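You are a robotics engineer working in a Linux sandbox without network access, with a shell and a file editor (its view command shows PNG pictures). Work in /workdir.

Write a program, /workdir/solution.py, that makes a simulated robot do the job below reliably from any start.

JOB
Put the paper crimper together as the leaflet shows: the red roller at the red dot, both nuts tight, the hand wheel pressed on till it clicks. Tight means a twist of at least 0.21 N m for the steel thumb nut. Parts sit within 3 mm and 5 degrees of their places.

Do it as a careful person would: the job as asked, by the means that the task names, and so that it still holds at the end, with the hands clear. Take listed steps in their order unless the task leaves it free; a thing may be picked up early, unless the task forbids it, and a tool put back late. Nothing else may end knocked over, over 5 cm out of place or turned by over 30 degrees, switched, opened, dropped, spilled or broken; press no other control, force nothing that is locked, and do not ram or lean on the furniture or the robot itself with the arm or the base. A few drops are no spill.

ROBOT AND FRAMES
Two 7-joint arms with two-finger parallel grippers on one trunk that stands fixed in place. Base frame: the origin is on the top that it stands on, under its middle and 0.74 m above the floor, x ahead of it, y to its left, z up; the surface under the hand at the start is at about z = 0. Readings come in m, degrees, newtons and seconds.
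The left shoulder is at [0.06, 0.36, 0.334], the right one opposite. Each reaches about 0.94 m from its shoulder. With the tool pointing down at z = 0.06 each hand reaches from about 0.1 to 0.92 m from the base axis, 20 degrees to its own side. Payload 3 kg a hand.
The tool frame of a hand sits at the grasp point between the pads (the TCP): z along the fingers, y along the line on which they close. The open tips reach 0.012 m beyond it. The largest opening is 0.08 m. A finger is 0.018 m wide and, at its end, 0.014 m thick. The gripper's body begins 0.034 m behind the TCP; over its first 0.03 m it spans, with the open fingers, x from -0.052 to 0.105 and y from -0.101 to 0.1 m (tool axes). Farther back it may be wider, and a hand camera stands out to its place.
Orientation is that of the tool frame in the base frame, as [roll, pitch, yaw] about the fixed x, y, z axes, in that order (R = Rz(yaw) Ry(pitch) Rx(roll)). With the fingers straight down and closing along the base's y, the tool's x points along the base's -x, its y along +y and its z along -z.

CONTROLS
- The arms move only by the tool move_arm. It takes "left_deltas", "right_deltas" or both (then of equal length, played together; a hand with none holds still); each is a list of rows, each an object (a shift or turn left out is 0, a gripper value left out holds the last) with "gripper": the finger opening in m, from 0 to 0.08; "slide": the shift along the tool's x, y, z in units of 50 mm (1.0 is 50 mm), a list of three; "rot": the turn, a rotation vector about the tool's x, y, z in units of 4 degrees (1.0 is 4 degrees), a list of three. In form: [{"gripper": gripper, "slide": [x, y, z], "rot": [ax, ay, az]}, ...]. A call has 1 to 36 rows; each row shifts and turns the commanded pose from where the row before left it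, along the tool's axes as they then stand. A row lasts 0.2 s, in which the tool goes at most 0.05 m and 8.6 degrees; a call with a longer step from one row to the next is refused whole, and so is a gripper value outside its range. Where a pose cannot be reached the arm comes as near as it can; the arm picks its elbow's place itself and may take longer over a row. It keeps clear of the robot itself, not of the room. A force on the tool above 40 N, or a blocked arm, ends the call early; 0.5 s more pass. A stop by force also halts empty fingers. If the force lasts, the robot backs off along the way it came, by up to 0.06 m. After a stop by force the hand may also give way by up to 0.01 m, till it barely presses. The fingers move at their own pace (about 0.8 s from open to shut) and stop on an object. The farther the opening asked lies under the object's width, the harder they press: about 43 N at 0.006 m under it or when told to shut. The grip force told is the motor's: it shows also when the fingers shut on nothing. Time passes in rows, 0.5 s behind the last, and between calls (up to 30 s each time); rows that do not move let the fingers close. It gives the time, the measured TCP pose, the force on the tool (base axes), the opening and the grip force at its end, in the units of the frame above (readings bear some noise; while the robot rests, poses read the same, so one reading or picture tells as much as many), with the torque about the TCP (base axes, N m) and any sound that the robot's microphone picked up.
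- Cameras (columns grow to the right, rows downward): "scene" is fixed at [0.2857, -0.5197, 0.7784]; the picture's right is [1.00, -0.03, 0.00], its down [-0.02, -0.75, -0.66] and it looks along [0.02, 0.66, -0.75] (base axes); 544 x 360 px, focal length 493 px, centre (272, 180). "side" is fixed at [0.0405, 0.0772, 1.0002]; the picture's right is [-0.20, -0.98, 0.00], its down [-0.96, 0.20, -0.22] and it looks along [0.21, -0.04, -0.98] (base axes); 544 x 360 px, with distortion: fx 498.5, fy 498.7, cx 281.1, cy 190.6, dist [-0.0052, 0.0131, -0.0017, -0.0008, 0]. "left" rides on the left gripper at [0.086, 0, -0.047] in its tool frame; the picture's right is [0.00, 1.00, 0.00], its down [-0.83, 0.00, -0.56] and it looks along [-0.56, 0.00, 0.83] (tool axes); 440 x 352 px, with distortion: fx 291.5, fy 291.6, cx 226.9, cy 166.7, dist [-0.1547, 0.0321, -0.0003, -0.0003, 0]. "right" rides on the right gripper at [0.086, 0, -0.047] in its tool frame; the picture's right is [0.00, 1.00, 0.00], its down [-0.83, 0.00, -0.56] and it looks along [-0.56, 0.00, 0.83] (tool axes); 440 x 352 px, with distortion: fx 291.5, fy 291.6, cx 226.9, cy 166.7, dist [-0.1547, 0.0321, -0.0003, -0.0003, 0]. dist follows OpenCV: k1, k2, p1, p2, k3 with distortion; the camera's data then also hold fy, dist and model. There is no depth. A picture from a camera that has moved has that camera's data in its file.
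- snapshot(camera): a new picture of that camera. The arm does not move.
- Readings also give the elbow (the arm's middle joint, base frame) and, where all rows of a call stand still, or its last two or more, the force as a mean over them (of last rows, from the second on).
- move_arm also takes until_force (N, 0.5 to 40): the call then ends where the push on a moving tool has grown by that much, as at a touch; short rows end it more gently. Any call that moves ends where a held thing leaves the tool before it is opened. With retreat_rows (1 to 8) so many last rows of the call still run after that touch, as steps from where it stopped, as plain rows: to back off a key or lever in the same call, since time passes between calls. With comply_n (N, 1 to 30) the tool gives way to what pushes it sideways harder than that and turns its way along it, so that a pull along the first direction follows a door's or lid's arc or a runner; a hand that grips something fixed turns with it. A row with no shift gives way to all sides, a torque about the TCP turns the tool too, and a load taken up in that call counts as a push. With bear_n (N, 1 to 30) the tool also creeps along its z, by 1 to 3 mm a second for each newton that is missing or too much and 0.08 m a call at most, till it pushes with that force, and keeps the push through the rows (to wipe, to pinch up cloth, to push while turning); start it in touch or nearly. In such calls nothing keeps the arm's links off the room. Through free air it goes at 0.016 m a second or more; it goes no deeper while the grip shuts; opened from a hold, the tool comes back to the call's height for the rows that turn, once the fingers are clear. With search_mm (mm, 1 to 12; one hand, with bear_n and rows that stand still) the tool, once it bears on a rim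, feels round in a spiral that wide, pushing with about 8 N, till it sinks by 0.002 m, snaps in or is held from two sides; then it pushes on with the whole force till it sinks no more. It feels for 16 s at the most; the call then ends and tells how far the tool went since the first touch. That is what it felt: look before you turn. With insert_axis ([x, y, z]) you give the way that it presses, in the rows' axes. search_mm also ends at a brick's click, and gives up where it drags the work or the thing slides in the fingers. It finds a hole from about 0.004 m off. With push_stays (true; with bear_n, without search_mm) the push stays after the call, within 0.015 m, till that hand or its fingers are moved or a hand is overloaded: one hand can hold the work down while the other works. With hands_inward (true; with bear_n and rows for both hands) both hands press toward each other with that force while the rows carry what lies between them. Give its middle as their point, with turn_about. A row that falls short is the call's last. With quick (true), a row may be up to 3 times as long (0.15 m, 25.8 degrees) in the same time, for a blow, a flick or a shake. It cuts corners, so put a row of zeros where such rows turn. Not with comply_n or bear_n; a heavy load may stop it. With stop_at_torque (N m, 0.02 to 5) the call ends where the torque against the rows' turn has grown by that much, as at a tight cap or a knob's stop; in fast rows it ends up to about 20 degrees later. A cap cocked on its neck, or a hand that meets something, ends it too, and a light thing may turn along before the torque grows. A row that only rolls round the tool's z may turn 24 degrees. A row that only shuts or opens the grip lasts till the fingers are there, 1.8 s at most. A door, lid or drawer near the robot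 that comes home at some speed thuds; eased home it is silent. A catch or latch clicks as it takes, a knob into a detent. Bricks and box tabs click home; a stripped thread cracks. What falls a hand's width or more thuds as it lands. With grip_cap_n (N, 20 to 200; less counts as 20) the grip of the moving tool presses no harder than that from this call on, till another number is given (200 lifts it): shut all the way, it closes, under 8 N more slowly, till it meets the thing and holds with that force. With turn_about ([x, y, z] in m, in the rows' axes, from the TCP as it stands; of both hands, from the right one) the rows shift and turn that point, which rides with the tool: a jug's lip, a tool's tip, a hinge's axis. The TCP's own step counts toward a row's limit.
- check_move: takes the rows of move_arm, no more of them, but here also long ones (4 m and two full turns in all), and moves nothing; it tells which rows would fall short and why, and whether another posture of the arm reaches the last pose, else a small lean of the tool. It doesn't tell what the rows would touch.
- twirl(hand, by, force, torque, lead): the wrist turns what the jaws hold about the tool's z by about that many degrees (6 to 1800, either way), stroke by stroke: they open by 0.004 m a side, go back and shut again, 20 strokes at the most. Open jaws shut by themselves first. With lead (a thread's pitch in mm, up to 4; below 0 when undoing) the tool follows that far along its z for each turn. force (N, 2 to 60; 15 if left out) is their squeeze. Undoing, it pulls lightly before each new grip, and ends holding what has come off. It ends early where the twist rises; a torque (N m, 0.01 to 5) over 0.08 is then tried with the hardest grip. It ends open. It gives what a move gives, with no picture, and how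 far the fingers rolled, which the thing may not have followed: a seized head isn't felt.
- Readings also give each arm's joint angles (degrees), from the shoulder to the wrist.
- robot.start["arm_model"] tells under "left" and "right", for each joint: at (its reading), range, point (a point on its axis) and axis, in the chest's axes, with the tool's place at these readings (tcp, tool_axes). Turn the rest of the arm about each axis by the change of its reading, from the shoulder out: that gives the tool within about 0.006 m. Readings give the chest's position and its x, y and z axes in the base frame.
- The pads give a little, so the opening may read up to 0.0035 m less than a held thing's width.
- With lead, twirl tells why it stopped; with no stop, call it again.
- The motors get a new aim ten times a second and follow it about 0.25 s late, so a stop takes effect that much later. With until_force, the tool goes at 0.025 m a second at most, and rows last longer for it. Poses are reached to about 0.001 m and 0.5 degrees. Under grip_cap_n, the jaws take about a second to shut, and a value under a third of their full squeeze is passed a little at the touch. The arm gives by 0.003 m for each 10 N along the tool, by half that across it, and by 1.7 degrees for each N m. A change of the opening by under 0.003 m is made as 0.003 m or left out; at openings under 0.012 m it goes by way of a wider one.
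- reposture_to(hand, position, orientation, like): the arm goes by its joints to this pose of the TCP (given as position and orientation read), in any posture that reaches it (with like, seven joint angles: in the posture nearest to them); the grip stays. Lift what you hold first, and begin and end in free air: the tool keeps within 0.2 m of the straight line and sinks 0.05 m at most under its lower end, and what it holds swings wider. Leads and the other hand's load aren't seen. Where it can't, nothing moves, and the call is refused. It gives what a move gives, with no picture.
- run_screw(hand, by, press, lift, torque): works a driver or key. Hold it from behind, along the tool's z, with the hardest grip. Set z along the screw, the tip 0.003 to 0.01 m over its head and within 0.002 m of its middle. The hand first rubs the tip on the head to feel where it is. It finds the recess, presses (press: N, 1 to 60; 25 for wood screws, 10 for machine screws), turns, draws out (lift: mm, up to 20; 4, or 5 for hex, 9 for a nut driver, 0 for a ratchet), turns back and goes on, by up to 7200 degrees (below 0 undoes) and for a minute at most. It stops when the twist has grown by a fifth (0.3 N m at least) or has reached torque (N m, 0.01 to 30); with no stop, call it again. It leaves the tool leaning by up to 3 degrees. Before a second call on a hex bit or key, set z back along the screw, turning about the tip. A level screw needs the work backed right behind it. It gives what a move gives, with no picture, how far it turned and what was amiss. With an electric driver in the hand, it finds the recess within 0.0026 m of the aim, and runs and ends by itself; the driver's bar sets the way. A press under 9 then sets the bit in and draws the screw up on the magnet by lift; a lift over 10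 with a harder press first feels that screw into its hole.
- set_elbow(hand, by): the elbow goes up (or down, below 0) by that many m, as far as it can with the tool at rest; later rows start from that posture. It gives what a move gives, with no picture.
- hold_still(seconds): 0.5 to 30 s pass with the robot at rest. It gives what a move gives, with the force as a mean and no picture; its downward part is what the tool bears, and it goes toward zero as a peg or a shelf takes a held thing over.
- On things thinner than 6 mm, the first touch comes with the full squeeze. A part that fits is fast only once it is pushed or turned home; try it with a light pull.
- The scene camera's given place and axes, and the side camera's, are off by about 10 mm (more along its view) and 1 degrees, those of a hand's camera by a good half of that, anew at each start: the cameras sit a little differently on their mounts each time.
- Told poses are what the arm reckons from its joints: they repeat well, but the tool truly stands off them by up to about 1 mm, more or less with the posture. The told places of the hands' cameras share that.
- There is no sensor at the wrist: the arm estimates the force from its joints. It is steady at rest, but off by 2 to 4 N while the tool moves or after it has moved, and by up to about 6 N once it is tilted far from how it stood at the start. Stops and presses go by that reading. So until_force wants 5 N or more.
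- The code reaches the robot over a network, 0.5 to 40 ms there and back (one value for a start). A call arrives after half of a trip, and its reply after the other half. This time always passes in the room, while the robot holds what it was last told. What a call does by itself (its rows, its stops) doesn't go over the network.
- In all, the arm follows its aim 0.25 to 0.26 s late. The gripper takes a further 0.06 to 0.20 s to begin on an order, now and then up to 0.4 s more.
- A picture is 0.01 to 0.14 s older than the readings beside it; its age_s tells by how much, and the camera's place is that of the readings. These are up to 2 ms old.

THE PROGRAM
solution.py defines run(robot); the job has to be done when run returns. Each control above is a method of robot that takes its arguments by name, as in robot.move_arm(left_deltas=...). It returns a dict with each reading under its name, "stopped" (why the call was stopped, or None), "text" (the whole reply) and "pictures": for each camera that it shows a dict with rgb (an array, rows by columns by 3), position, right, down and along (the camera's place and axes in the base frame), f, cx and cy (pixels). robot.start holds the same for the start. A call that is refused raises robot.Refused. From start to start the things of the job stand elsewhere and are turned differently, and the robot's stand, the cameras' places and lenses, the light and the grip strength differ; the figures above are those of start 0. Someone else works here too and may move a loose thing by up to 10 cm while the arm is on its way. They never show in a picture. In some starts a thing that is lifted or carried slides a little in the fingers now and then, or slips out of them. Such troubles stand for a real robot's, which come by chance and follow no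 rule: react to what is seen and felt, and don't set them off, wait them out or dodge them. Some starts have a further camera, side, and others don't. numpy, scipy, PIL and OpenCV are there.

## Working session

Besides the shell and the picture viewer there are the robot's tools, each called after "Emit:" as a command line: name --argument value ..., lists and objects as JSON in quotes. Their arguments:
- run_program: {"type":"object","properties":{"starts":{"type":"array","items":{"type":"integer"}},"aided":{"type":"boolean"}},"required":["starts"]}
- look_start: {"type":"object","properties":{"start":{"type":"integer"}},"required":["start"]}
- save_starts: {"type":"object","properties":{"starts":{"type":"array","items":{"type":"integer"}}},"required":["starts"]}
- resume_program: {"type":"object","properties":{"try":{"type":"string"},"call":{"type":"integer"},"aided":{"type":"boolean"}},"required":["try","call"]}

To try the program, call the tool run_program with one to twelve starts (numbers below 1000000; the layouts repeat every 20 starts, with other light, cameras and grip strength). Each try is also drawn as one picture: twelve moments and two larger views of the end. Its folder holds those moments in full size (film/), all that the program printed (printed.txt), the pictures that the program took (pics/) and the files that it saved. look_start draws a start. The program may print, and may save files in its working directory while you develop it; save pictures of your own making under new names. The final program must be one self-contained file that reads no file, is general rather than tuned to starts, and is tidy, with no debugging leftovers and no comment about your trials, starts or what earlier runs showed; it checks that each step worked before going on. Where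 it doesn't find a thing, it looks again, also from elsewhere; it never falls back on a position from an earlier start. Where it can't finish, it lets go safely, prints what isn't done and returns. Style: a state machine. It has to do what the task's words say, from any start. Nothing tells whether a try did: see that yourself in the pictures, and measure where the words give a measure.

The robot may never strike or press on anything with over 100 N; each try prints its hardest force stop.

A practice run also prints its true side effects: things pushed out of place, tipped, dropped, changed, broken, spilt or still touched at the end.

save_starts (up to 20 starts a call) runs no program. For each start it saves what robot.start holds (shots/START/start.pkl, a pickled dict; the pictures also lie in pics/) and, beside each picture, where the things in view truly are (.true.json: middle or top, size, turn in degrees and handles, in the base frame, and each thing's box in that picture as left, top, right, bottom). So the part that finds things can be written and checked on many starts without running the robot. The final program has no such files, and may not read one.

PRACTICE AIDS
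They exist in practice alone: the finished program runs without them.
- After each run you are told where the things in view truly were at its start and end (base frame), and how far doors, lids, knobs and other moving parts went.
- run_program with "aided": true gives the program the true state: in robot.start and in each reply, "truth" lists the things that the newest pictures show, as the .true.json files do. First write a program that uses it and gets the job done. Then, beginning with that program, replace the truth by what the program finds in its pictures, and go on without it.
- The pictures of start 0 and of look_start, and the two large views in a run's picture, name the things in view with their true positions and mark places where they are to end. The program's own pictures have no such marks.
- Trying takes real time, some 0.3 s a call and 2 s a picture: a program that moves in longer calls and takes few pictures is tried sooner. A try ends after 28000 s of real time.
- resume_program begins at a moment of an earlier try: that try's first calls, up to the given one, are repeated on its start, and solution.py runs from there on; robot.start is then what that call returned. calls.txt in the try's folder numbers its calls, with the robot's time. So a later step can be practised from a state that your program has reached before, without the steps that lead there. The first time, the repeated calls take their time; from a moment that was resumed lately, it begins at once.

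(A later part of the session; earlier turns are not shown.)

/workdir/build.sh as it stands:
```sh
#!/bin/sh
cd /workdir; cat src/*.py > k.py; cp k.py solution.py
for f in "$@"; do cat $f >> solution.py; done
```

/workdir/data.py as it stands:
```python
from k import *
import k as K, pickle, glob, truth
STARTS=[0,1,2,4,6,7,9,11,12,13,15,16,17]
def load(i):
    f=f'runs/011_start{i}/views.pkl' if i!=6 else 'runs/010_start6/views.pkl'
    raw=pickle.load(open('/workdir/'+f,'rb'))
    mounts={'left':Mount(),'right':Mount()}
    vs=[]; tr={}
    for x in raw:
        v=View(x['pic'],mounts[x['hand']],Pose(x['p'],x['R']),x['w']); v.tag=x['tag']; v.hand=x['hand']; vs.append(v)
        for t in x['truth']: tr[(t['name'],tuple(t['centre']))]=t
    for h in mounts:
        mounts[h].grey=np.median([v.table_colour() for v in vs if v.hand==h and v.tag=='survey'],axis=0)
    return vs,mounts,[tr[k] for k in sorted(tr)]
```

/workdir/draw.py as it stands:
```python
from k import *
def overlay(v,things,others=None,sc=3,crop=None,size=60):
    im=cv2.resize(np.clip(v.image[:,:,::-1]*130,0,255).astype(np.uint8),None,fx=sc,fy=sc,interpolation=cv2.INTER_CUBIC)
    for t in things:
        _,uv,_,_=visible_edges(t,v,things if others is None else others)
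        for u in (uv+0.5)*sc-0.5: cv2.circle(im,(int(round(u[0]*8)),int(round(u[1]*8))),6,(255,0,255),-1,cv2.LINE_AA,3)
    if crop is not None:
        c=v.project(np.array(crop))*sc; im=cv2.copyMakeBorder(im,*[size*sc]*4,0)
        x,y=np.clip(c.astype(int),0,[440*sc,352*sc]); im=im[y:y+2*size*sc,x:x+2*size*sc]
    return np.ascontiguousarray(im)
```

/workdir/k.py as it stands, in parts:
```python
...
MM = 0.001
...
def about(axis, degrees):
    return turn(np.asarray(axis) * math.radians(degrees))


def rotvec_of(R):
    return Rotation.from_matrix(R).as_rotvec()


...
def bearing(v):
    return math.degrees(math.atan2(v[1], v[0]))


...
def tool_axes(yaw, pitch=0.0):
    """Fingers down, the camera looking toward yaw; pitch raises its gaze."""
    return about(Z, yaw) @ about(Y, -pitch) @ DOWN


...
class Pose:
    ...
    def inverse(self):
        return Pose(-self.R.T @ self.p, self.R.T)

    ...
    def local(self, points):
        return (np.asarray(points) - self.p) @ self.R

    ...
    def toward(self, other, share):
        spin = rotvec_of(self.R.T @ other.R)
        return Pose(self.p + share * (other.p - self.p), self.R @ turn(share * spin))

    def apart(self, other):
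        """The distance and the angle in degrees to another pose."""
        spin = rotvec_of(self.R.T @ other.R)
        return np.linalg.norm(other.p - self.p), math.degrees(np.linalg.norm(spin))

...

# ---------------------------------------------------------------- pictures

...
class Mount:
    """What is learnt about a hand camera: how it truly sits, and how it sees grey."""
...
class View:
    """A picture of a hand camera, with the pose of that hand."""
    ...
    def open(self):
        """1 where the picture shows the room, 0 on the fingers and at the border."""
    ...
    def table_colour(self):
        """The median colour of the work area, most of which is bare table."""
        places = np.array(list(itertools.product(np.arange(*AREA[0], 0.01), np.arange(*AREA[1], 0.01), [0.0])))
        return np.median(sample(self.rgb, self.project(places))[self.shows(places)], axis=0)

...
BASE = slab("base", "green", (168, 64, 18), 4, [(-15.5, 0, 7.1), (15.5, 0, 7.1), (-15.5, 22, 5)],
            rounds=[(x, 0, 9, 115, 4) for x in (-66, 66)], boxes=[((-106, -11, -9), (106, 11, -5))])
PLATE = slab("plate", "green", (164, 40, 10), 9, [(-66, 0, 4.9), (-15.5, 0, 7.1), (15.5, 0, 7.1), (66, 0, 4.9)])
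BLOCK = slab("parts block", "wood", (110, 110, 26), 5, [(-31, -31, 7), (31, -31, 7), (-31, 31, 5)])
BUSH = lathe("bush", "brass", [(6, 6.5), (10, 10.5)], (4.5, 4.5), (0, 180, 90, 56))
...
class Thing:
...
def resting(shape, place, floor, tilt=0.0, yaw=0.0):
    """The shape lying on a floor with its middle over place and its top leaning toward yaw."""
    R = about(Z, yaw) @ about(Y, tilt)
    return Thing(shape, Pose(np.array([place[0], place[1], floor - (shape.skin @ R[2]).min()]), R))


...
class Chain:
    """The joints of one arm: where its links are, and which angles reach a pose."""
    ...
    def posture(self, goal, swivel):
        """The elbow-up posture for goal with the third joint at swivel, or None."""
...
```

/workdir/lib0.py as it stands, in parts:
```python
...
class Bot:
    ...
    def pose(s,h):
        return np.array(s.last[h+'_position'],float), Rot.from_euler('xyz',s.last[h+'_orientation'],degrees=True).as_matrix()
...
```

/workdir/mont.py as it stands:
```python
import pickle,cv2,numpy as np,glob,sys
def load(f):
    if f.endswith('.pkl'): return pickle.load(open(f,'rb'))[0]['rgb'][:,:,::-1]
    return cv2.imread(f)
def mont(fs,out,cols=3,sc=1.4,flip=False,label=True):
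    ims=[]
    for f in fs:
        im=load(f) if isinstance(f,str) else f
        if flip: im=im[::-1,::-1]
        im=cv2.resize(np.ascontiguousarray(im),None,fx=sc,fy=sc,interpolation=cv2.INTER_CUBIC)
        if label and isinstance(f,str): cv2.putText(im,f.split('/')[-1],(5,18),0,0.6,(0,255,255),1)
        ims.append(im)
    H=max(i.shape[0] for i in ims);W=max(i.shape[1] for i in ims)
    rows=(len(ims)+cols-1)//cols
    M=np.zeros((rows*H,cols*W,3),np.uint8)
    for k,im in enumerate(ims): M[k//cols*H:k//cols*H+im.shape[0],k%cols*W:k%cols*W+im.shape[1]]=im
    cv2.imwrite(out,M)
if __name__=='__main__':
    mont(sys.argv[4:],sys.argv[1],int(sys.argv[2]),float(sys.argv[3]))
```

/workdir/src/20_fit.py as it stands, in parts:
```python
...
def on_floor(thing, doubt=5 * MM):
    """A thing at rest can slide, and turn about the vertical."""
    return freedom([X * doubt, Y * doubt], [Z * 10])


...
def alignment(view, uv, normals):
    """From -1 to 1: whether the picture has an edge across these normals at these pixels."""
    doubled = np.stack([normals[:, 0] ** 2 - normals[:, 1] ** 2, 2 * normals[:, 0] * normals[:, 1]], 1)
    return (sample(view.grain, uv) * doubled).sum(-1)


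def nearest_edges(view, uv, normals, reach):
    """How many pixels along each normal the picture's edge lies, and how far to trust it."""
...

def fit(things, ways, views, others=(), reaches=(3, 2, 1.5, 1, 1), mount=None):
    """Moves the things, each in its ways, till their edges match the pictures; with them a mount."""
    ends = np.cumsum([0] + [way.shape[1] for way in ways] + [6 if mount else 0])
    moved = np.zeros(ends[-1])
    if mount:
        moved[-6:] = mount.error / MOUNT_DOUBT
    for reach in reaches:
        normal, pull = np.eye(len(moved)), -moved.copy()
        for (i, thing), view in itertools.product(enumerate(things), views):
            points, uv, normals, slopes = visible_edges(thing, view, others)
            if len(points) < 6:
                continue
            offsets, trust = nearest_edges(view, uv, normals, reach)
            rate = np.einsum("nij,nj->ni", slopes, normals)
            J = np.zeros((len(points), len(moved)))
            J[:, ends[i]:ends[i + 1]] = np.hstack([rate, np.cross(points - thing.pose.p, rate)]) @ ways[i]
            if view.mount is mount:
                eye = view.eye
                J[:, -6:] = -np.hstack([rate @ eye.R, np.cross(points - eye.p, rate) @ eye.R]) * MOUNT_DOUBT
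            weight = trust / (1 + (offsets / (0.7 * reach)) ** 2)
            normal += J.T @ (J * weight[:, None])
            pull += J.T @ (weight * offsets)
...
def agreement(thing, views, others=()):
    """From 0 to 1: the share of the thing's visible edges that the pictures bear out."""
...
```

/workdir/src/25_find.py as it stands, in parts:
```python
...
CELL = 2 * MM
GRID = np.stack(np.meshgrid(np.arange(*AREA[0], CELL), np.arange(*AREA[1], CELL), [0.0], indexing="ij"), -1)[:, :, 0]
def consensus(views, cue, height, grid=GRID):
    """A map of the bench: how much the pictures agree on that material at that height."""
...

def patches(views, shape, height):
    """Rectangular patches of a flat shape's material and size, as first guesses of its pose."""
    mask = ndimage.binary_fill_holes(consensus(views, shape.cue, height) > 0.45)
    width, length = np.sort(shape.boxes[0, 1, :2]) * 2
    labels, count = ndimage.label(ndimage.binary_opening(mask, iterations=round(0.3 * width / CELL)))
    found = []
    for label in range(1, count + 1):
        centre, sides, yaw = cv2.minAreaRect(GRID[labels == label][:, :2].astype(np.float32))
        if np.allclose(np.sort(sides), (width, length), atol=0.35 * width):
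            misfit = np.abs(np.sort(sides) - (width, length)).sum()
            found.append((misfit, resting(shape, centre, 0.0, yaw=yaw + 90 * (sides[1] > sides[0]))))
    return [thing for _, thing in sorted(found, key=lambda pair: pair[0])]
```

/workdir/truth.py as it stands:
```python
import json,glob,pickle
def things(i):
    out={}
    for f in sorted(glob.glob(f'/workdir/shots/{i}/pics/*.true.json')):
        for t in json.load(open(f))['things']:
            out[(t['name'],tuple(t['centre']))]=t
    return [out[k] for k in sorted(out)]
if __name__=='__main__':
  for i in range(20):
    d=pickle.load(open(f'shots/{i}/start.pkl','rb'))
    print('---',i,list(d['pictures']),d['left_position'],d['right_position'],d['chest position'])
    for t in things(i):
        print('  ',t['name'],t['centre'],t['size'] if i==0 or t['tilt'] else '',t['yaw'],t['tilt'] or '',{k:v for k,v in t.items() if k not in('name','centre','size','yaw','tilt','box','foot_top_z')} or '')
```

View /workdir/v/leaf.png

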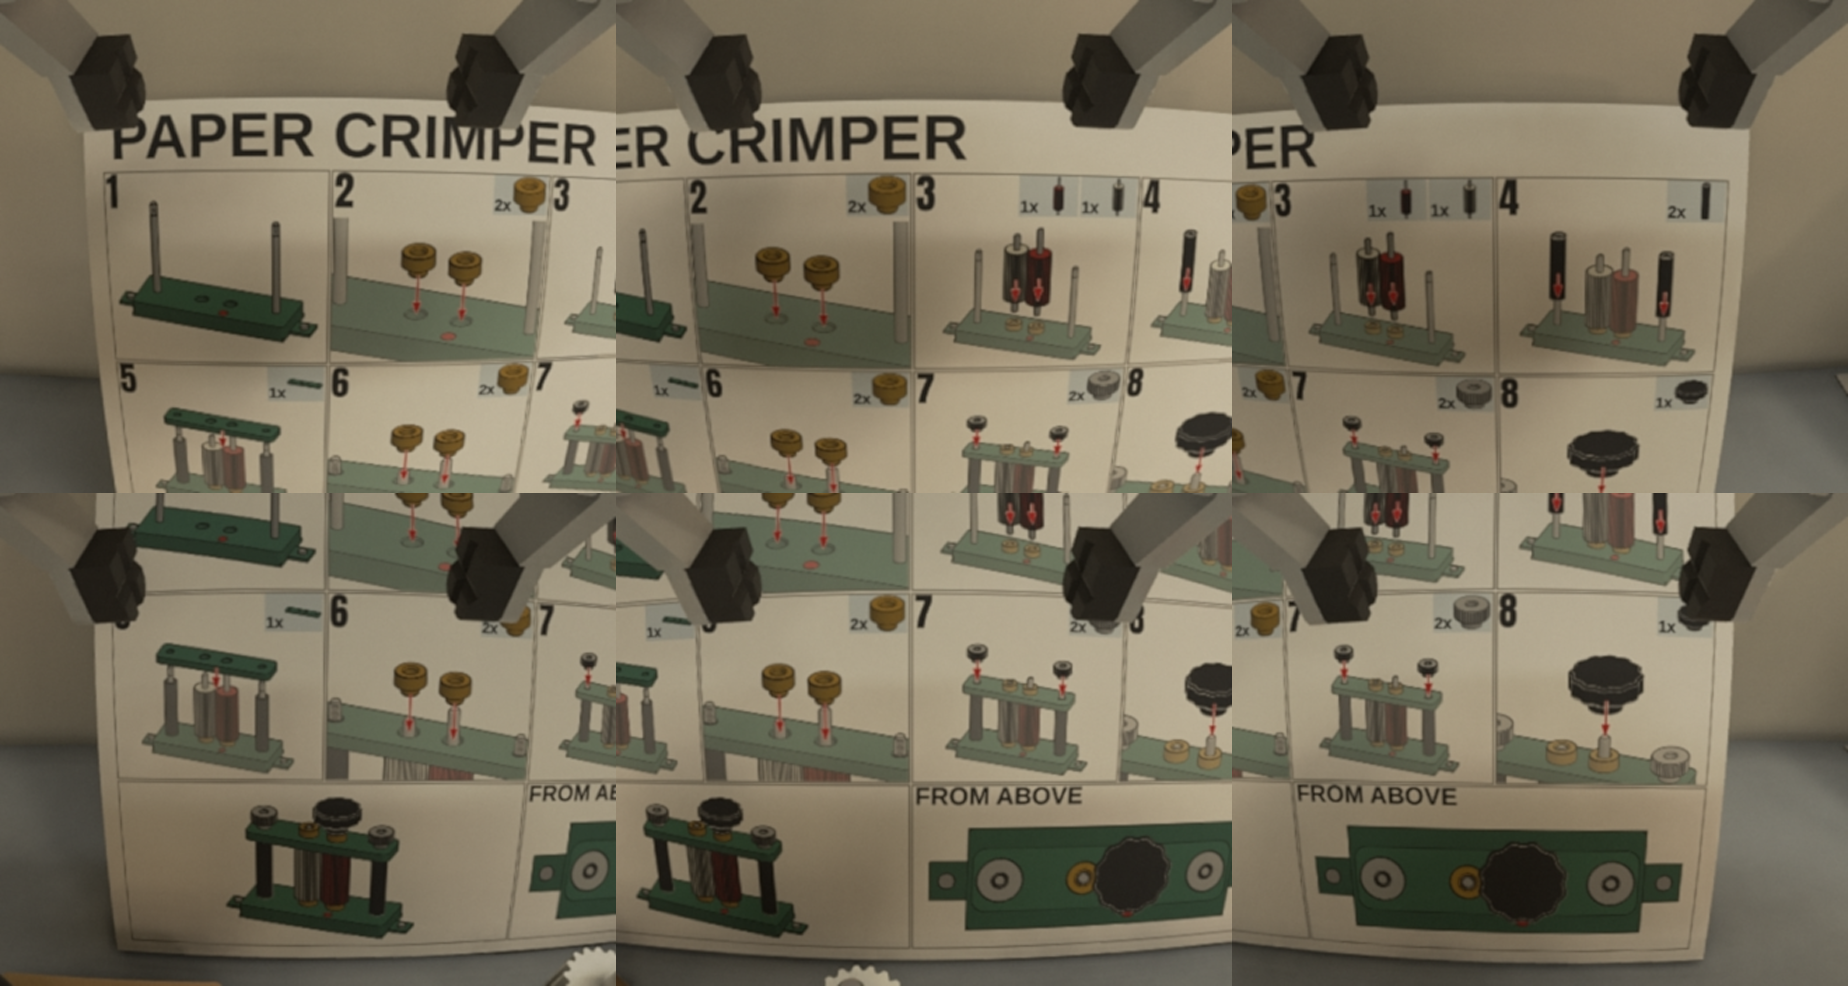

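```bash
cd /workdir && python3 -c "
import truth
for i in range(20):
    s=f'{i}: '
    for t in truth.things(i):
        n=t['name'].split()[-1][:5] if 'roller' not in t['name'] else t['name'][:4]
        if 'brass thumb' in t['name']: n='XNUT'
        c=t['centre']; s+=f\"{n}({c[0]*1000:.0f},{c[1]*1000:.0f},{c[2]*1000:.0f}\"+(f\" t{t['tilt']:.0f}\" if t['tilt'] else '')+') '
    print(s)
"; python3 -c "
import json;d=json.load(open('/workdir/shots/7/pics/000_scene.true.json'));print(d.keys());print(d['things'][:3]); print([ (k,v) for k,v in d.items() if k!='things'])"
```

```text
0: plate(136,-14,5) bush(139,121,8) bush(245,252,8) bush(299,37,26) bush(312,104,26) XNUT(408,-330,9) driv(324,-67,62) wheel(391,13,14) idle(392,102,55) leafl(544,85,133) block(326,-157,22) block(372,288,22) sleev(356,-188,66) sleev(403,319,66) nut(236,-40,9) nut(255,141,9) 
1: plate(180,-16,5) bush(281,294,26) bush(313,80,8) bush(378,-3,8) bush(466,127,8) XNUT(508,-280,9) driv(505,80,62) wheel(495,191,14) idle(353,253,55) leafl(642,167,133) block(415,372,22) block(455,-94,22) sleev(429,414,66) sleev(486,-125,66) nut(279,287,9) nut(341,-57,9) 
2: plate(169,-20,5) bush(294,239,8) bush(311,343,8) bush(410,109,26) bush(558,-193,8) XNUT(508,-330,9) driv(489,-103,68) wheel(494,29,14) idle(481,276,61) leafl(642,76,133) block(443,296,22) block(452,-127,22) sleev(463,335,66) sleev(476,-163,66) nut(303,-48,9) nut(472,154,9) 
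3: plate(227,289,5) bush(275,255,8) bush(414,144,26) bush(439,189,26) bush(472,151,8) driv(472,82,62) wheel(499,253,14) idle(428,267,55) leafl(646,189,133) block(456,-75,22) block(456,394,22) sleev(491,-101,66) sleev(491,420,66) nut(251,-7,9) nut(349,387,9) 
4: plate(255,231,5) bush(230,-13,8) bush(253,44,8) bush(340,95,8) bush(390,140,26) driv(399,-25,66) wheel(487,48,14) idle(363,209,55) leafl(649,86,133) block(388,-144,22) block(458,314,22) sleev(426,-165,66) sleev(497,333,66) nut(318,7,9) nut(329,367,9) 
5: plate(184,52,5) bush(242,100,8) bush(321,-85,8) bush(487,-241,8) XNUT(508,-330,9) driv(508,-56,62) wheel(478,19,14) idle(454,146,55) tile(443,-340,13) leafl(642,127,133) block(370,265,22) block(448,-135,22) sleev(399,297,66) sleev(479,-166,66) nut(299,40,9) nut(301,97,9) 
6: plate(170,92,5) bush(202,-97,8) bush(325,216,8 t180) bush(328,13,26) bush(339,73,26) driv(397,3,62) wheel(421,170,14) idle(493,354,55) leafl(582,67,133) block(304,-171,22) block(391,291,22) sleev(335,-202,66) sleev(420,324,66) nut(197,240,9) nut(314,-61,9) 
7: plate(255,306,5) bush(238,-84,8) bush(287,177,8) bush(307,115,8) bush(310,241,8) XNUT(508,-330,9) driv(487,-28,15 t90) wheel(488,139,14) idle(580,370,55) leafl(641,70,133) block(427,-147,22) block(444,281,22) sleev(452,-182,66) sleev(476,311,66) nut(256,-38,9) nut(334,162,9) 
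8: plate(226,120,5) bush(244,315,8) bush(299,-63,8) bush(327,-9,8) bush(464,102,8) driv(473,32,62) wheel(488,187,14) tile(378,-183,13) idle(377,322,55) leafl(645,179,133) block(432,414,22) block(440,-68,22) sleev(461,447,66) sleev(468,-103,66) nut(317,-83,9) nut(317,428,9) 
9: plate(284,-28,5) bush(286,323,8) bush(300,-96,18) bush(407,181,26) bush(457,19,10 t90) XNUT(508,-230,9) driv(512,91,15 t90) wheel(482,137,14) idle(491,267,55) leafl(639,175,133) block(400,371,22) block(444,-50,22) sleev(417,411,66) sleev(477,-79,66) nut(285,253,9) nut(412,47,9) 
10: plate(245,256,5) bush(227,-125,8) bush(304,81,8) bush(317,-52,8) bush(485,-215,8) XNUT(458,-330,9) driv(453,7,62) wheel(447,70,14) idle(402,130,55) leafl(601,87,133) block(407,294,22) block(412,-112,22) sleev(436,327,66) sleev(450,-134,66) nut(147,-2,9) nut(194,53,9) 
11: plate(352,440,5) bush(224,-9,9 t56) bush(261,-102,8) bush(325,340,8) bush(350,-146,8) XNUT(508,-330,9) driv(504,74,62) wheel(493,160,14) idle(556,252,55) leafl(637,-8,133) block(429,287,22) block(451,-126,22) sleev(461,317,66) sleev(472,-165,66) nut(224,14,9) nut(311,80,9) 
12: plate(198,31,5) bush(283,295,8) bush(310,-108,8) bush(360,277,8) bush(387,-202,9 t56) XNUT(508,-330,9) driv(496,-49,62) wheel(484,158,14) idle(314,119,55) leafl(645,-1,133) block(451,-171,22) block(455,322,22) sleev(481,358,66) sleev(486,-196,66) nut(317,172,9) nut(323,-178,9) 
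13: plate(280,38,5) bush(224,112,8) bush(261,245,26) bush(337,-160,8) bush(360,375,8) XNUT(508,-280,9) driv(512,26,62) wheel(491,122,14) idle(391,315,61) leafl(648,133,133) block(425,342,22) block(469,-100,22) sleev(461,367,66) sleev(501,-130,66) nut(265,251,9) nut(314,-104,9) 
14: plate(234,100,5) bush(263,-54,8) bush(349,28,8) bush(377,371,8) bush(425,52,26) XNUT(508,-330,9) driv(494,8,62) wheel(494,67,14) idle(509,147,55) leafl(642,87,133) block(443,-118,22) block(448,285,22) sleev(479,316,66) sleev(485,-129,66) nut(225,-70,9) nut(282,304,9) 
15: plate(226,13,5) bush(183,80,8 t180) bush(276,8,18) bush(335,-71,8) bush(494,243,8) driv(569,-33,15 t90) wheel(478,158,14) idle(391,302,61) leafl(638,248,133) block(354,325,22) block(436,-56,22) sleev(377,362,66) sleev(468,-85,66) nut(204,225,9) nut(480,64,9) 
16: plate(181,163,5) bush(235,-78,26) bush(248,114,8) bush(296,9,8) bush(321,415,8) driv(451,21,62) wheel(441,171,14) idle(262,313,55) leafl(589,134,133) block(398,335,22) sleev(370,-151,66) sleev(429,366,66) nut(232,-89,9) nut(415,237,9) 
17: plate(185,109,5) bush(239,182,8) bush(334,92,10 t90) bush(412,-71,8 t180) bush(462,166,8) XNUT(508,-330,9) driv(431,-237,62) wheel(491,12,14) idle(461,121,55) leafl(637,61,133) block(434,-135,22) block(449,294,22) sleev(469,-163,66) sleev(483,322,66) nut(327,231,9) nut(338,-49,9) 
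18: plate(281,126,5) bush(289,275,8) bush(365,20,8) bush(382,-36,8) bush(497,214,8) XNUT(508,-330,9) driv(440,-14,62) wheel(480,77,14) tile(378,-283,13) idle(414,206,55) leafl(643,111,133) block(445,-155,22) sleev(471,-190,66) sleev(483,342,66) nut(337,-56,9) nut(344,249,9) 
19: plate(247,86,5) bush(310,210,8) bush(343,305,8) bush(356,79,8) bush(490,234,8) driv(317,-23,15 t90) wheel(486,31,14) idle(458,155,55) leafl(639,90,133) block(444,-74,22) block(454,338,22) sleev(473,-107,66) sleev(486,368,66) nut(260,-83,9) nut(293,256,9) 
dict_keys(['time_s', 'things'])
[{'name': 'brass bush', 'centre': [0.307, 0.115, 0.008], 'size': [0.021, 0.021, 0.016], 'yaw': 106.0, 'tilt': 0, 'foot_top_z': [0.0, 0.016], 'box': [222, 179, 233, 190]}, {'name': 'brass bush', 'centre': [0.31, 0.241, 0.008], 'size': [0.021, 0.021, 0.016], 'yaw': 10.0, 'tilt': 0, 'foot_top_z': [0.0, 0.016], 'box': [227, 135, 237, 145]}, {'name': 'spacer sleeve', 'centre': [0.476, 0.311, 0.066], 'size': [0.018, 0.018, 0.08], 'yaw': -91.0, 'tilt': 0, 'foot_top_z': [0.026, 0.106], 'box': [305, 81, 316, 115]}]
[('time_s', 0.0)]
```

```bash
cd /workdir && python3 - <<'EOF'
s=open('src/25_find.py').read()
i=s.index('def patches')
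s=s[:i]+'''def patches(views, shape, height, taken=(), count=1):
    """The best rectangular patches of a flat shape's material and size, as first guesses."""
    material = consensus(views, shape.cue, height).astype(np.float32)
    half = shape.boxes[0, 1, :2]
    reach = math.ceil((np.linalg.norm(half) + 12 * MM) / CELL)
    offsets = np.stack(np.mgrid[-reach:reach + 1, -reach:reach + 1], -1) * CELL
    found = []
    for _ in range(count):
        for thing in [*taken, *found]:
            material[(np.abs(thing.pose.local(GRID))[..., :2] < thing.shape.boxes[0, 1, :2] + 6 * MM).all(-1)] = 0
        best = (-1.0,)
        for yaw in range(0, 180, 4):
            beyond = (np.abs(offsets @ about(Z, yaw)[:2, :2]) - half).max(-1)
            inside, around = beyond < 0, (beyond > 3 * MM) & (beyond < 12 * MM)
            match = cv2.filter2D(material, -1, inside / inside.sum() - 0.7 * around / around.sum(),
                                 borderType=cv2.BORDER_CONSTANT)
            best = max(best, (match.max(), yaw, np.unravel_index(match.argmax(), match.shape)))
        if best[0] > 0.25:
            found.append(replace(resting(shape, GRID[best[2]], 0.0, yaw=best[1]), score=best[0]))
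    return found
'''
open('src/25_find.py','w').write(s)
EOF
./build.sh && cat > t1.py <<'EOF'
from data import *
import time
for i in STARTS:
    vs,m,tr=load(i); sv=[v for v in vs if v.tag=='survey']
    t=time.time()
    b=patches(sv,BASE,0.018); p=patches(sv,PLATE,0.01,b); k=patches(sv,BLOCK,0.026,(),2)
    f=lambda t:f"({t.pose.p[0]*1e3:.0f},{t.pose.p[1]*1e3:.0f},{bearing(t.pose.R[:,0]):.0f} s{t.score:.2f})"
    print(i,'base',*map(f,b),'plate',*map(f,p),[(t['centre'][:2],t['yaw']%180) for t in tr if 'bearing' in t['name']],'blocks',*map(f,k),round(time.time()-t,1))
EOF
python3 t1.py
```

```text
0 base (310,76,92 s0.61) plate (140,-14,56 s0.79) [([0.136, -0.014], 57.0)] blocks (372,286,92 s0.80) (328,-152,88 s0.71) 6.5
1 base (408,124,88 s0.75) plate (184,-14,148 s0.81) [([0.18, -0.016], 151.0)] blocks (414,368,116 s0.78) (452,-94,88 s0.77) 6.0
2 base (408,74,88 s0.72) plate (168,-20,24 s0.86) [([0.169, -0.02], 24.0)] blocks (442,296,16 s0.71) (450,-126,168 s0.70) 5.2
4 base (408,76,88 s0.58) plate (252,230,120 s0.68) [([0.255, 0.231], 118.0)] blocks (458,310,72 s0.75) (384,-146,104 s0.66) 4.9
6 base (360,78,92 s0.69) plate (176,94,32 s0.79) [([0.17, 0.092], 33.0)] blocks (390,288,4 s0.80) (308,-168,88 s0.74) 4.5
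7 base (408,76,92 s0.64) plate (252,310,80 s0.75) [([0.255, 0.306], 78.0)] blocks (444,284,88 s0.76) (428,-144,80 s0.72) 4.9
9 base (404,178,92 s0.65) plate (282,-24,116 s0.69) [([0.284, -0.028], 115.0)] blocks (394,368,20 s0.71) (440,-44,92 s0.71) 4.9
11 base (408,76,88 s0.71) plate (352,444,168 s0.71) [([0.352, 0.44], 168.0)] blocks (430,288,88 s0.73) (450,-128,72 s0.71) 4.5
12 base (406,74,88 s0.73) plate (202,30,80 s0.72) [([0.198, 0.031], 77.0)] blocks (450,318,8 s0.73) (446,-174,100 s0.52) 4.9
13 base (408,124,92 s0.73) plate (280,36,128 s0.72) [([0.28, 0.038], 130.0)] blocks (468,-100,92 s0.71) (422,336,80 s0.58) 4.3
15 base (408,124,92 s0.78) plate (228,12,160 s0.74) [([0.226, 0.013], 162.0)] blocks (354,322,12 s0.63) (434,-52,92 s0.45) 4.2
16 base (356,126,92 s0.67) plate (172,160,120 s0.66) [([0.181, 0.163], 120.0)] blocks (396,336,92 s0.70) (350,-102,160 s0.51) 4.3
17 base (406,76,92 s0.74) plate (184,108,168 s0.72) [([0.185, 0.109], 167.0)] blocks (446,292,84 s0.79) (432,-132,8 s0.74) 4.3
```

```bash
cd /workdir && python3 - <<'EOF'
s=open('src/20_fit.py').read()
s=s.replace('''def fit(things''','''def shifted_edges(view, uv, normals, reach):
    """As nearest_edges, but all edges are shifted together, which holds over many pixels."""
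    shifts = np.mgrid[-reach:reach + 1, -reach:reach + 1].reshape(2, -1).T
    match = alignment(view, uv + shifts[:, None], normals)
    best = (match.mean(1) - 0.03 * (shifts ** 2).sum(1) / reach ** 2).argmax()
    return normals @ shifts[best], np.maximum(match[best], 0)


def fit(things''')
s=s.replace("offsets, trust = nearest_edges(view, uv, normals, reach)\n            rate","offsets, trust = (shifted_edges if reach > 3 else nearest_edges)(view, uv, normals, reach)\n            rate")
open('src/20_fit.py','w').write(s)
EOF
./build.sh && cat > t2.py <<'EOF'
from data import *
from draw import overlay
from mont import mont
import time,sys,copy
np.set_printoptions(precision=2,suppress=True,linewidth=200)
res={}
for i in map(int,sys.argv[1:]) if len(sys.argv)>1 else STARTS:
    vs,m,tr=load(i); sv=[v for v in vs if v.tag=='survey']
    t=time.time()
    b=patches(sv,BASE,0.018); p=patches(sv,PLATE,0.01,b); k=patches(sv,BLOCK,0.026,(),2)
    f=lambda t:f"({t.pose.p[0]*1e3:.1f},{t.pose.p[1]*1e3:.1f},{t.pose.p[2]*1e3:.1f},{bearing(t.pose.R[:,0]):.1f} a{agreement(t,V,T):.2f})"
    for h in ('right','left'):
        V=[v for v in sv if v.hand==h]; T=[replace(x) for x in b+p+k]
        fit(T,[on_floor(x) for x in T],V,T,(12,8,5,3,2,1.5,1,1),m[h])
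        print(i,h,m[h].error*[1e3,1e3,1e3,57.3,57.3,57.3],*map(f,T))
        res[i,h]=(m[h].error,[(x.shape.name,x.pose.p,x.pose.R) for x in T])
    print('    truth',[(t['centre'][:2],t['yaw']%180) for t in tr if 'bearing' in t['name'] or 'block' in t['name']],round(time.time()-t,1))
    if len(sys.argv)==2:
        V=[v for v in sv if v.hand=='right']; T=[Thing({'base':BASE,'plate':PLATE,'parts block':BLOCK}[n],Pose(p,R)) for n,p,R in res[i,'right'][1]]
        mont([overlay(v,T,sc=2) for v in V[1:7:1]][:4],'v/m.png',2,1)
pickle.dump(res,open('cal.pkl','wb'))
EOF
python3 t2.py 1
```

```text
1 right [-1.52  2.35 -4.11  0.37  0.72  0.02] (407.4,125.2,9.0,90.0 a0.57) (179.9,-16.2,5.0,151.5 a0.60) (414.4,372.1,13.0,117.3 a0.60) (454.7,-93.5,13.0,89.4 a0.62)
1 left [ 2.8   3.31 -3.55  0.58  0.29  0.77] (408.4,125.5,9.0,90.0 a0.69) (180.8,-16.0,5.0,151.4 a0.74) (415.4,372.5,13.0,117.2 a0.54) (455.7,-93.5,13.0,89.5 a0.67)
    truth [([0.18, -0.016], 151.0), ([0.415, 0.372], 117.0), ([0.455, -0.094], 89.0)] 6.8
```

View /workdir/v/m.png

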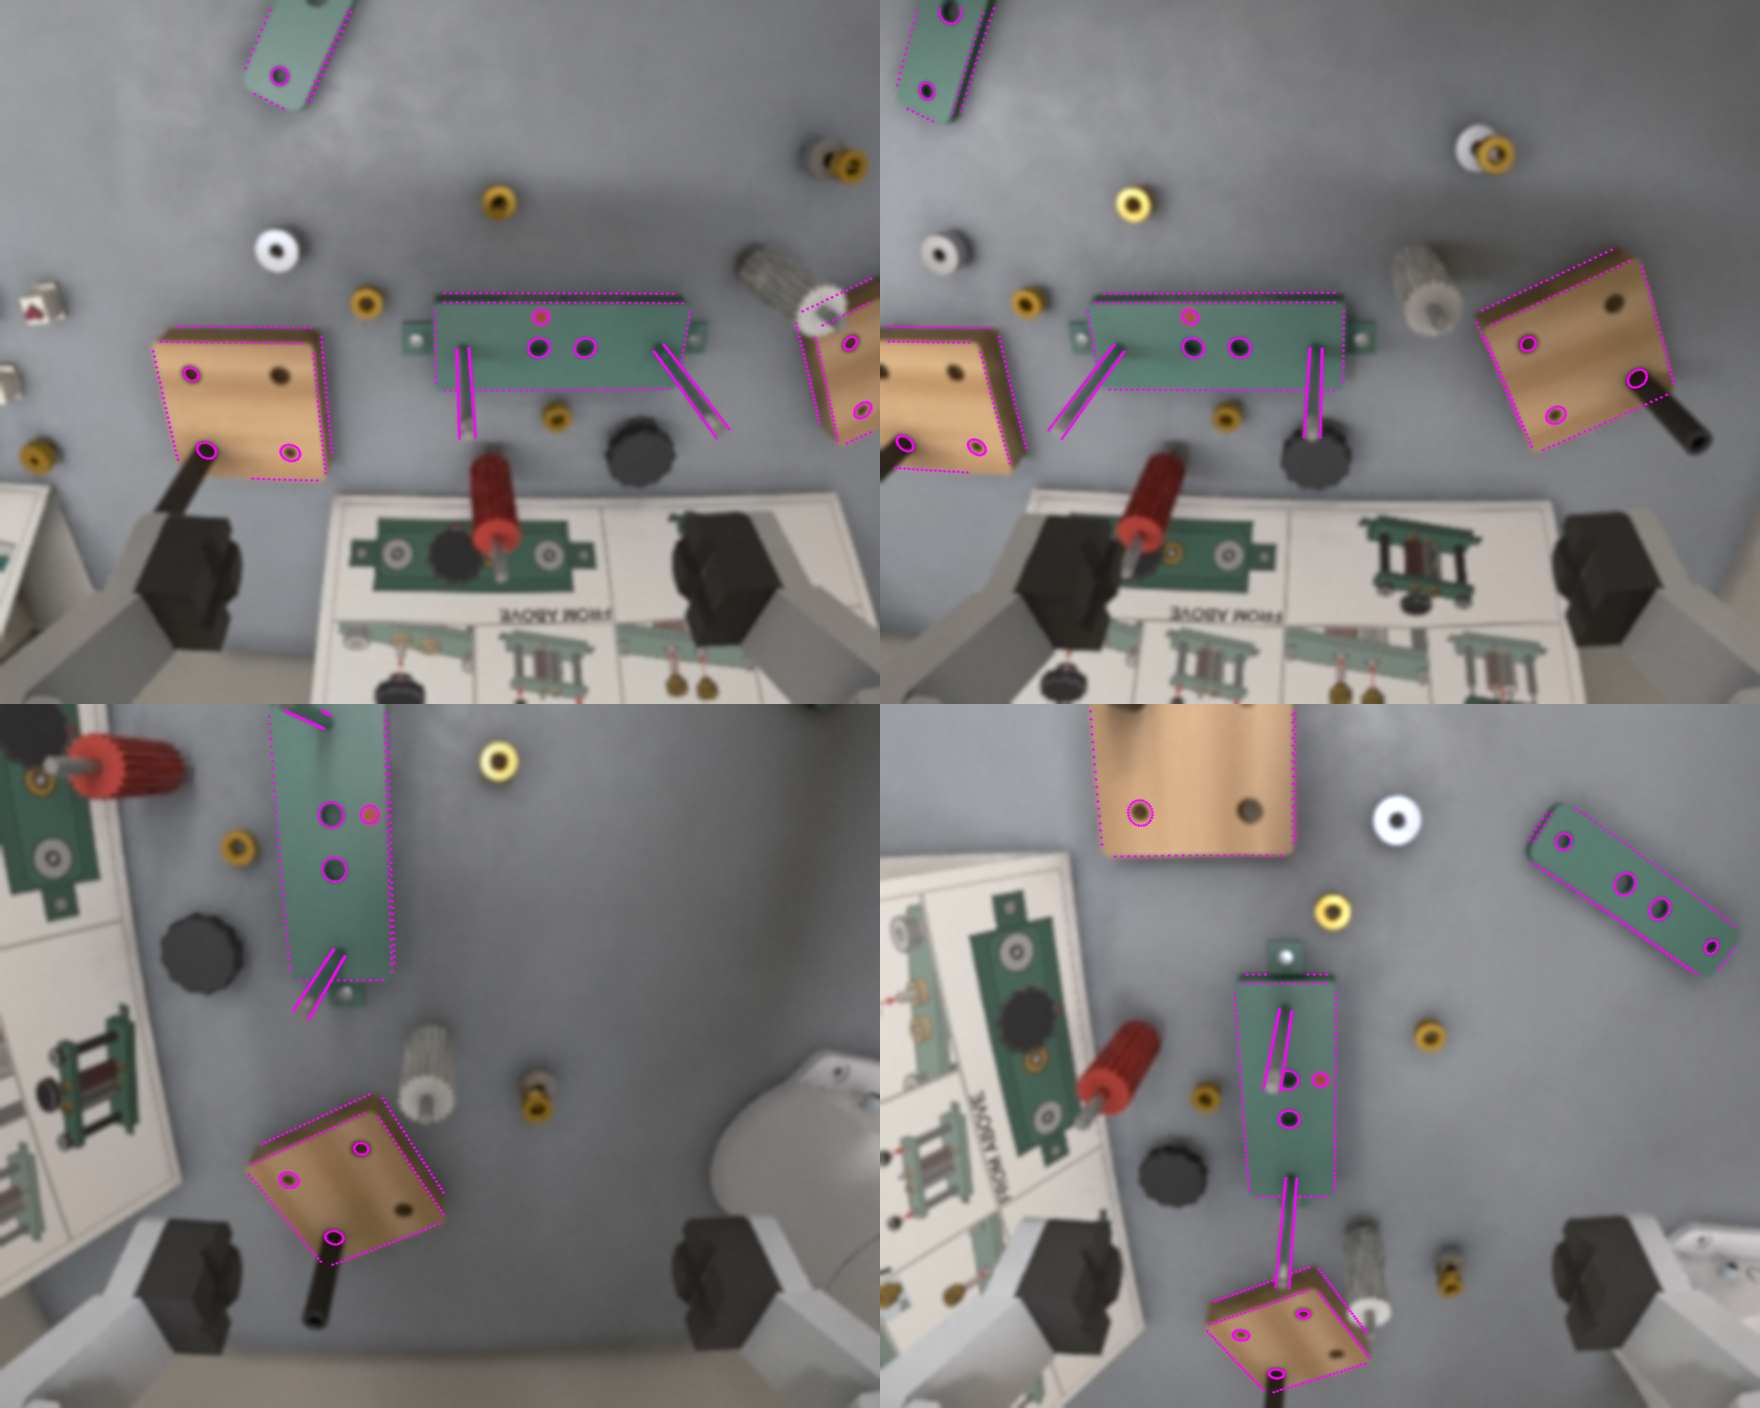

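```bash
cd /workdir && python3 t2.py
```

```text
0 right [-2.53 -1.09 -4.45  0.31 -0.27  0.01] (308.3,75.4,9.0,89.9 a0.62) (136.0,-13.2,5.0,57.2 a0.79) (372.9,287.8,13.0,91.0 a0.58) (326.0,-155.8,13.0,89.0 a0.57)
0 left [ 1.45  1.13 -2.33  0.37 -0.62  0.48] (307.9,75.2,9.0,90.1 a0.58) (135.5,-13.6,5.0,57.4 a0.75) (372.4,287.5,13.0,91.1 a0.55) (325.3,-156.6,13.0,89.0 a0.56)
    truth [([0.136, -0.014], 57.0), ([0.326, -0.157], 89.0), ([0.372, 0.288], 91.0)] 6.2
1 right [-1.52  2.35 -4.11  0.37  0.72  0.02] (407.4,125.2,9.0,90.0 a0.57) (179.9,-16.2,5.0,151.5 a0.60) (414.4,372.1,13.0,117.3 a0.60) (454.7,-93.5,13.0,89.4 a0.62)
1 left [ 2.8   3.31 -3.55  0.58  0.29  0.77] (408.4,125.5,9.0,90.0 a0.69) (180.8,-16.0,5.0,151.4 a0.74) (415.4,372.5,13.0,117.2 a0.54) (455.7,-93.5,13.0,89.5 a0.67)
    truth [([0.18, -0.016], 151.0), ([0.415, 0.372], 117.0), ([0.455, -0.094], 89.0)] 6.1
2 right [ 2.2  -1.48  4.77  0.28 -0.39 -0.45] (408.4,74.7,9.0,90.0 a0.62) (169.9,-20.7,5.0,24.1 a0.68) (443.2,296.4,13.0,16.8 a0.64) (452.4,-127.2,13.0,168.3 a0.64)
2 left [-2.1   0.78  0.56 -0.06  0.06 -0.43] (408.4,75.6,9.0,90.1 a0.63) (170.0,-19.2,5.0,23.9 a0.54) (442.9,297.0,13.0,16.7 a0.57) (452.3,-126.1,13.0,168.3 a0.64)
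    truth [([0.169, -0.02], 24.0), ([0.443, 0.296], 107.0), ([0.452, -0.127], 78.0)] 6.2
4 right [-1.32  1.07  7.9  -0.58  0.14 -0.07] (407.9,74.5,9.0,90.0 a0.62) (254.8,230.6,5.0,118.4 a0.70) (458.2,313.3,13.0,71.6 a0.59) (387.5,-144.7,13.0,106.2 a0.59)
4 left [ 4.55 -4.31 -5.09  0.54 -0.42 -0.36] (407.7,75.6,9.0,90.0 a0.71) (254.3,231.8,5.0,118.5 a0.76) (457.7,314.4,13.0,71.7 a0.56) (387.7,-144.0,13.0,106.1 a0.61)
    truth [([0.255, 0.231], 118.0), ([0.388, -0.144], 106.0), ([0.458, 0.314], 72.0)] 6.3
6 right [-1.05 -0.1  -9.29 -0.16  0.48 -0.04] (357.7,74.9,9.0,90.0 a0.62) (169.7,91.9,5.0,33.1 a0.75) (390.6,291.4,13.0,3.6 a0.68) (303.9,-171.7,13.0,90.7 a0.62)
6 left [ 0.75 -2.58 -8.94  0.08  0.47  0.71] (358.7,75.3,9.0,90.0 a0.70) (170.7,92.2,5.0,33.3 a0.76) (391.6,291.5,13.0,3.5 a0.66) (304.4,-172.0,13.0,91.2 a0.74)
    truth [([0.17, 0.092], 33.0), ([0.304, -0.171], 91.0), ([0.391, 0.291], 93.0)] 6.3
7 right [-3.36 -1.29  8.78  0.41  0.05  0.38] (408.9,75.5,9.0,89.9 a0.61) (256.0,306.1,5.0,78.3 a0.69) (444.9,281.7,13.0,88.7 a0.58) (428.0,-146.2,13.0,80.3 a0.61)
7 left [ 2.87  0.82 10.54 -0.48 -0.14 -0.84] (408.8,74.7,9.0,90.1 a0.72) (255.4,305.3,5.0,78.4 a0.75) (444.4,281.0,13.0,88.8 a0.55) (427.8,-147.7,13.0,80.0 a0.73)
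    truth [([0.255, 0.306], 78.0), ([0.427, -0.147], 80.0), ([0.444, 0.281], 89.0)] 6.8
9 right [-7.03 -0.18  5.45 -0.08 -0.06  0.28] (408.4,174.5,9.0,90.0 a0.64) (284.0,-28.4,5.0,115.1 a0.73) (400.8,370.5,13.0,22.9 a0.70) (444.6,-50.3,13.0,92.2 a0.61)
9 left [ 5.01  3.63 -6.57 -0.17  0.17 -0.66] (407.5,175.3,9.0,90.0 a0.65) (283.0,-27.7,5.0,115.1 a0.67) (399.8,371.0,13.0,22.9 a0.61) (443.8,-49.6,13.0,92.3 a0.61)
    truth [([0.284, -0.028], 115.0), ([0.4, 0.371], 113.0), ([0.444, -0.05], 92.0)] 6.3
11 right [ 3.58  4.34  2.2   0.67  0.46 -0.05] (408.1,75.7,9.0,90.0 a0.66) (351.8,441.0,5.0,167.9 a0.76) (429.5,288.3,13.0,87.9 a0.59) (451.1,-125.5,13.0,73.1 a0.61)
11 left [ 3.2  -1.31 16.39 -0.09  0.08  0.39] (406.7,75.3,9.0,89.8 a0.72) (351.6,439.8,5.0,167.7 a0.64) (428.6,287.2,13.0,87.7 a0.56) (449.0,-125.9,13.0,72.9 a0.72)
    truth [([0.352, 0.44], 168.0), ([0.429, 0.287], 88.0), ([0.451, -0.126], 73.0)] 6.3
12 right [-4.66  4.42 -4.84 -0.08  0.17 -0.22] (408.1,73.9,9.0,89.9 a0.67) (197.6,29.8,5.0,77.0 a0.77) (455.5,320.9,13.0,9.1 a0.69) (450.4,-171.9,13.0,99.4 a0.61)
12 left [ 2.64  1.75 -1.36  0.06 -0.04 -0.03] (407.7,74.7,9.0,89.9 a0.75) (196.9,30.9,5.0,77.1 a0.74) (455.1,321.5,13.0,9.0 a0.64) (449.7,-171.9,13.0,99.0 a0.65)
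    truth [([0.198, 0.031], 77.0), ([0.451, -0.171], 99.0), ([0.455, 0.322], 99.0)] 7.3
13 right [ 0.14 -0.4   5.22 -0.4  -0.18 -0.29] (407.9,124.5,9.0,90.0 a0.69) (279.6,37.3,5.0,129.7 a0.78) (469.0,-100.4,13.0,91.1 a0.65) (424.6,341.0,13.0,80.1 a0.55)
13 left [10.21 -1.08 -6.56 -0.05  0.17  0.22] (409.0,125.1,9.0,90.0 a0.72) (280.7,37.9,5.0,129.7 a0.75) (470.0,-100.4,13.0,91.0 a0.65) (425.8,341.4,13.0,80.1 a0.50)
    truth [([0.28, 0.038], 130.0), ([0.425, 0.342], 80.0), ([0.469, -0.1], 91.0)] 7.1
15 right [-1.88 -2.63 -9.76 -0.17  0.23  0.24] (408.2,123.7,9.0,89.9 a0.58) (226.0,11.1,5.0,161.3 a0.66) (354.2,323.1,13.0,13.3 a0.60) (435.4,-57.4,13.0,92.6 a0.59)
15 left [-0.76  0.4   5.78 -0.09 -0.02  0.28] (408.1,124.6,9.0,89.9 a0.72) (225.9,12.1,5.0,161.0 a0.73) (354.1,324.1,13.0,13.3 a0.60) (435.3,-57.0,13.0,92.6 a0.61)
    truth [([0.226, 0.013], 162.0), ([0.354, 0.325], 103.0), ([0.436, -0.056], 93.0)] 7.8
16 right [-1.39 -7.96 -0.26  0.42 -0.2   0.65] (358.5,125.2,9.0,90.0 a0.65) (181.2,162.9,5.0,119.6 a0.72) (398.7,335.4,13.0,90.0 a0.60) (352.0,-110.9,13.0,159.2 a0.67)
16 left [ 1.03 -3.13  8.2   0.59 -0.32 -0.35] (358.2,125.5,9.0,90.1 a0.70) (181.0,163.0,5.0,119.7 a0.75) (398.1,335.6,13.0,90.0 a0.55) (352.0,-110.6,13.0,159.1 a0.68)
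    truth [([0.181, 0.163], 120.0), ([0.352, -0.111], 69.0), ([0.398, 0.335], 90.0)] 6.6
17 right [-0.72 -1.78  1.85 -0.17 -0.73 -0.02] (408.0,75.6,9.0,90.0 a0.68) (185.5,109.4,5.0,167.4 a0.75) (449.4,294.7,13.0,85.1 a0.60) (434.4,-135.0,13.0,6.5 a0.71)
17 left [ 0.3   1.91 -2.23  0.01  0.39 -0.52] (408.0,75.6,9.0,90.0 a0.69) (185.5,109.3,5.0,167.4 a0.74) (449.3,294.2,13.0,85.1 a0.57) (434.4,-134.6,13.0,6.7 a0.75)
    truth [([0.185, 0.109], 167.0), ([0.434, -0.135], 97.0), ([0.449, 0.294], 85.0)] 6.9
```

```bash
cd /workdir
cat > src/45_arm.py <<'EOF'


class Arm:
    """One arm with its hand and camera. It keeps track of the pose last commanded."""

    def __init__(self, robot, name):
        start = robot.start
        self.robot, self.name = robot, name
        self.chain = Chain(start["arm_model"][name],
                           Pose(np.array(start["chest position"]), np.array(start["chest axes"]).T))
        self.mount = Mount()
        self.take(start)

    def take(self, reply, aim=None):
        self.tool = Pose(np.array(reply[f"{self.name}_position"]),
                         Rotation.from_euler("xyz", reply[f"{self.name}_orientation"], degrees=True).as_matrix())
        self.q = np.array(reply[f"{self.name}_joint angles"])
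        self.opening = reply[f"{self.name}_gripper_width"]
        self.force = np.array(reply[f"{self.name}_force"])
        self.stopped, self.said = reply.get("stopped"), reply.get("text", "")
        self.aim = self.tool if aim is None or self.stopped else aim

    def rows(self, goals, stride, sweep=8.0):
        """The rows that lead from the present aim through the goals in straight lines."""
        rows, here = [], self.aim
        for start, goal in zip([self.aim, *goals], goals):
            distance, angle = start.apart(goal)
            count = max(1, math.ceil(distance / stride), math.ceil(angle / sweep))
            for i in range(count):
                there = start.toward(goal, (i + 1) / count)
                step, here = here.inverse() @ there, there
                rows.append({"slide": (step.p / 0.05).tolist(), "rot": (np.degrees(rotvec_of(step.R)) / 4).tolist()})
        return rows

    def play(self, rows, aim=None, **options):
        self.take(self.robot.move_arm(**{f"{self.name}_deltas": rows}, **options), aim)

    def move(self, *goals, stride=0.045, **options):
        """Goes through the goals; tells whether it arrived."""
        rows = self.rows(goals, stride)
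        for first in range(0, len(rows), 34):
            self.play(rows[first:first + 34] + [{}] * (first + 34 >= len(rows)), goals[-1], **options)
            if self.stopped:
                break
        return not self.stopped

    def grip(self, opening, **options):
        self.play([{"gripper": float(np.clip(opening, 0.0, 0.08))}], self.aim, **options)

    def swing_to(self, goal, q):
        """Goes to the goal by the joints, in the posture nearest to q."""
        orientation = Rotation.from_matrix(goal.R).as_euler("xyz", degrees=True)
        self.take(self.robot.reposture_to(hand=self.name, position=goal.p.tolist(),
                                          orientation=orientation.tolist(), like=q.tolist()))

    def look(self):
        picture = self.robot.snapshot(camera=self.name)["pictures"][self.name]
        return View(picture, self.mount, self.tool, self.opening)
EOF
cat > ex0.py <<'EOF'

import pickle, os
np.set_printoptions(precision=2,suppress=True,linewidth=200)
def P(x,y,z,yaw,pitch=0): return Pose(np.array([x,y,z]),tool_axes(yaw,pitch))
KEEP=[]
def keep(A,tag):
    r=A.robot.snapshot(camera=A.name); pic=r['pictures'][A.name]
    KEEP.append(dict(tag=tag,truth=r.get('truth'),hand=A.name,pic=pic,p=A.tool.p,R=A.tool.R,w=A.opening,q=A.q))
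    pickle.dump(KEEP,open('views.pkl','wb'))
    return View(pic,A.mount,A.tool,A.opening)
def say(A,tag,full=False):
    print(tag,'p',A.tool.p*1e3,'err',(A.tool.p-A.aim.p)*1e3,np.degrees(rotvec_of(A.tool.R@A.aim.R.T)),'w',round(A.opening*1e3,1),'F',A.force,'|',A.stopped or '')
    if full: print('    ',' / '.join(l for l in A.said.split('\n') if not l.startswith(('left_','right_','chest','t:'))))
def setup(robot):
    L,R=Arm(robot,'left'),Arm(robot,'right')
    L.move(Pose(np.array([L.tool.p[0],L.tool.p[1],0.45]),L.tool.R),P(.36,.37,.55,0),P(.30,.38,.62,90))
    R.move(P(.42,-.15,.33,0))
    g=P(.32,-.15,.3,0,-10); R.swing_to(g,R.chain.posture(g,0)); V=[]
    for p in ((.32,-.15,.3,0,-10),(.32,.05,.3,0,-10),(.32,.2,.3,0,-10),(.34,.17,.3,90,-10),(.38,-.0,.3,90,-10),(.38,-.18,.3,90,-10),(.42,-.12,.3,180,-10),(.42,.12,.3,180,-10),(.38,.12,.22,180,0),(.38,.12,.2,90,0),(.38,.12,.2,0,0)):
        R.move(P(*p)); V.append(keep(R,'survey'))
    R.mount.grey=np.median([v.table_colour() for v in V],axis=0)
    b=patches(V,BASE,0.018); p=patches(V,PLATE,0.01,b); k=patches(V,BLOCK,0.026,(),2); T=b+p+k
    fit(T,[on_floor(x) for x in T],V,T,(12,8,5,3,2,1.5,1,1),R.mount)
    tr={}
    for x in KEEP:
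        for t in x['truth']: tr[(t['name'],tuple(t['centre']))]=t
    pickle.dump(dict(err=R.mount.error,grey=R.mount.grey,T=[(x.shape.name,x.pose.p,x.pose.R) for x in T],tr=list(tr.values())),open('state.pkl','wb'))
    print(R.mount.error*1e3,[x.pose.p*1e3 for x in T])
EOF
cat > ex1.py <<'EOF'
def run(robot):
    setup(robot)
EOF
./build.sh ex0.py ex1.py
```

```text
(no output)
```

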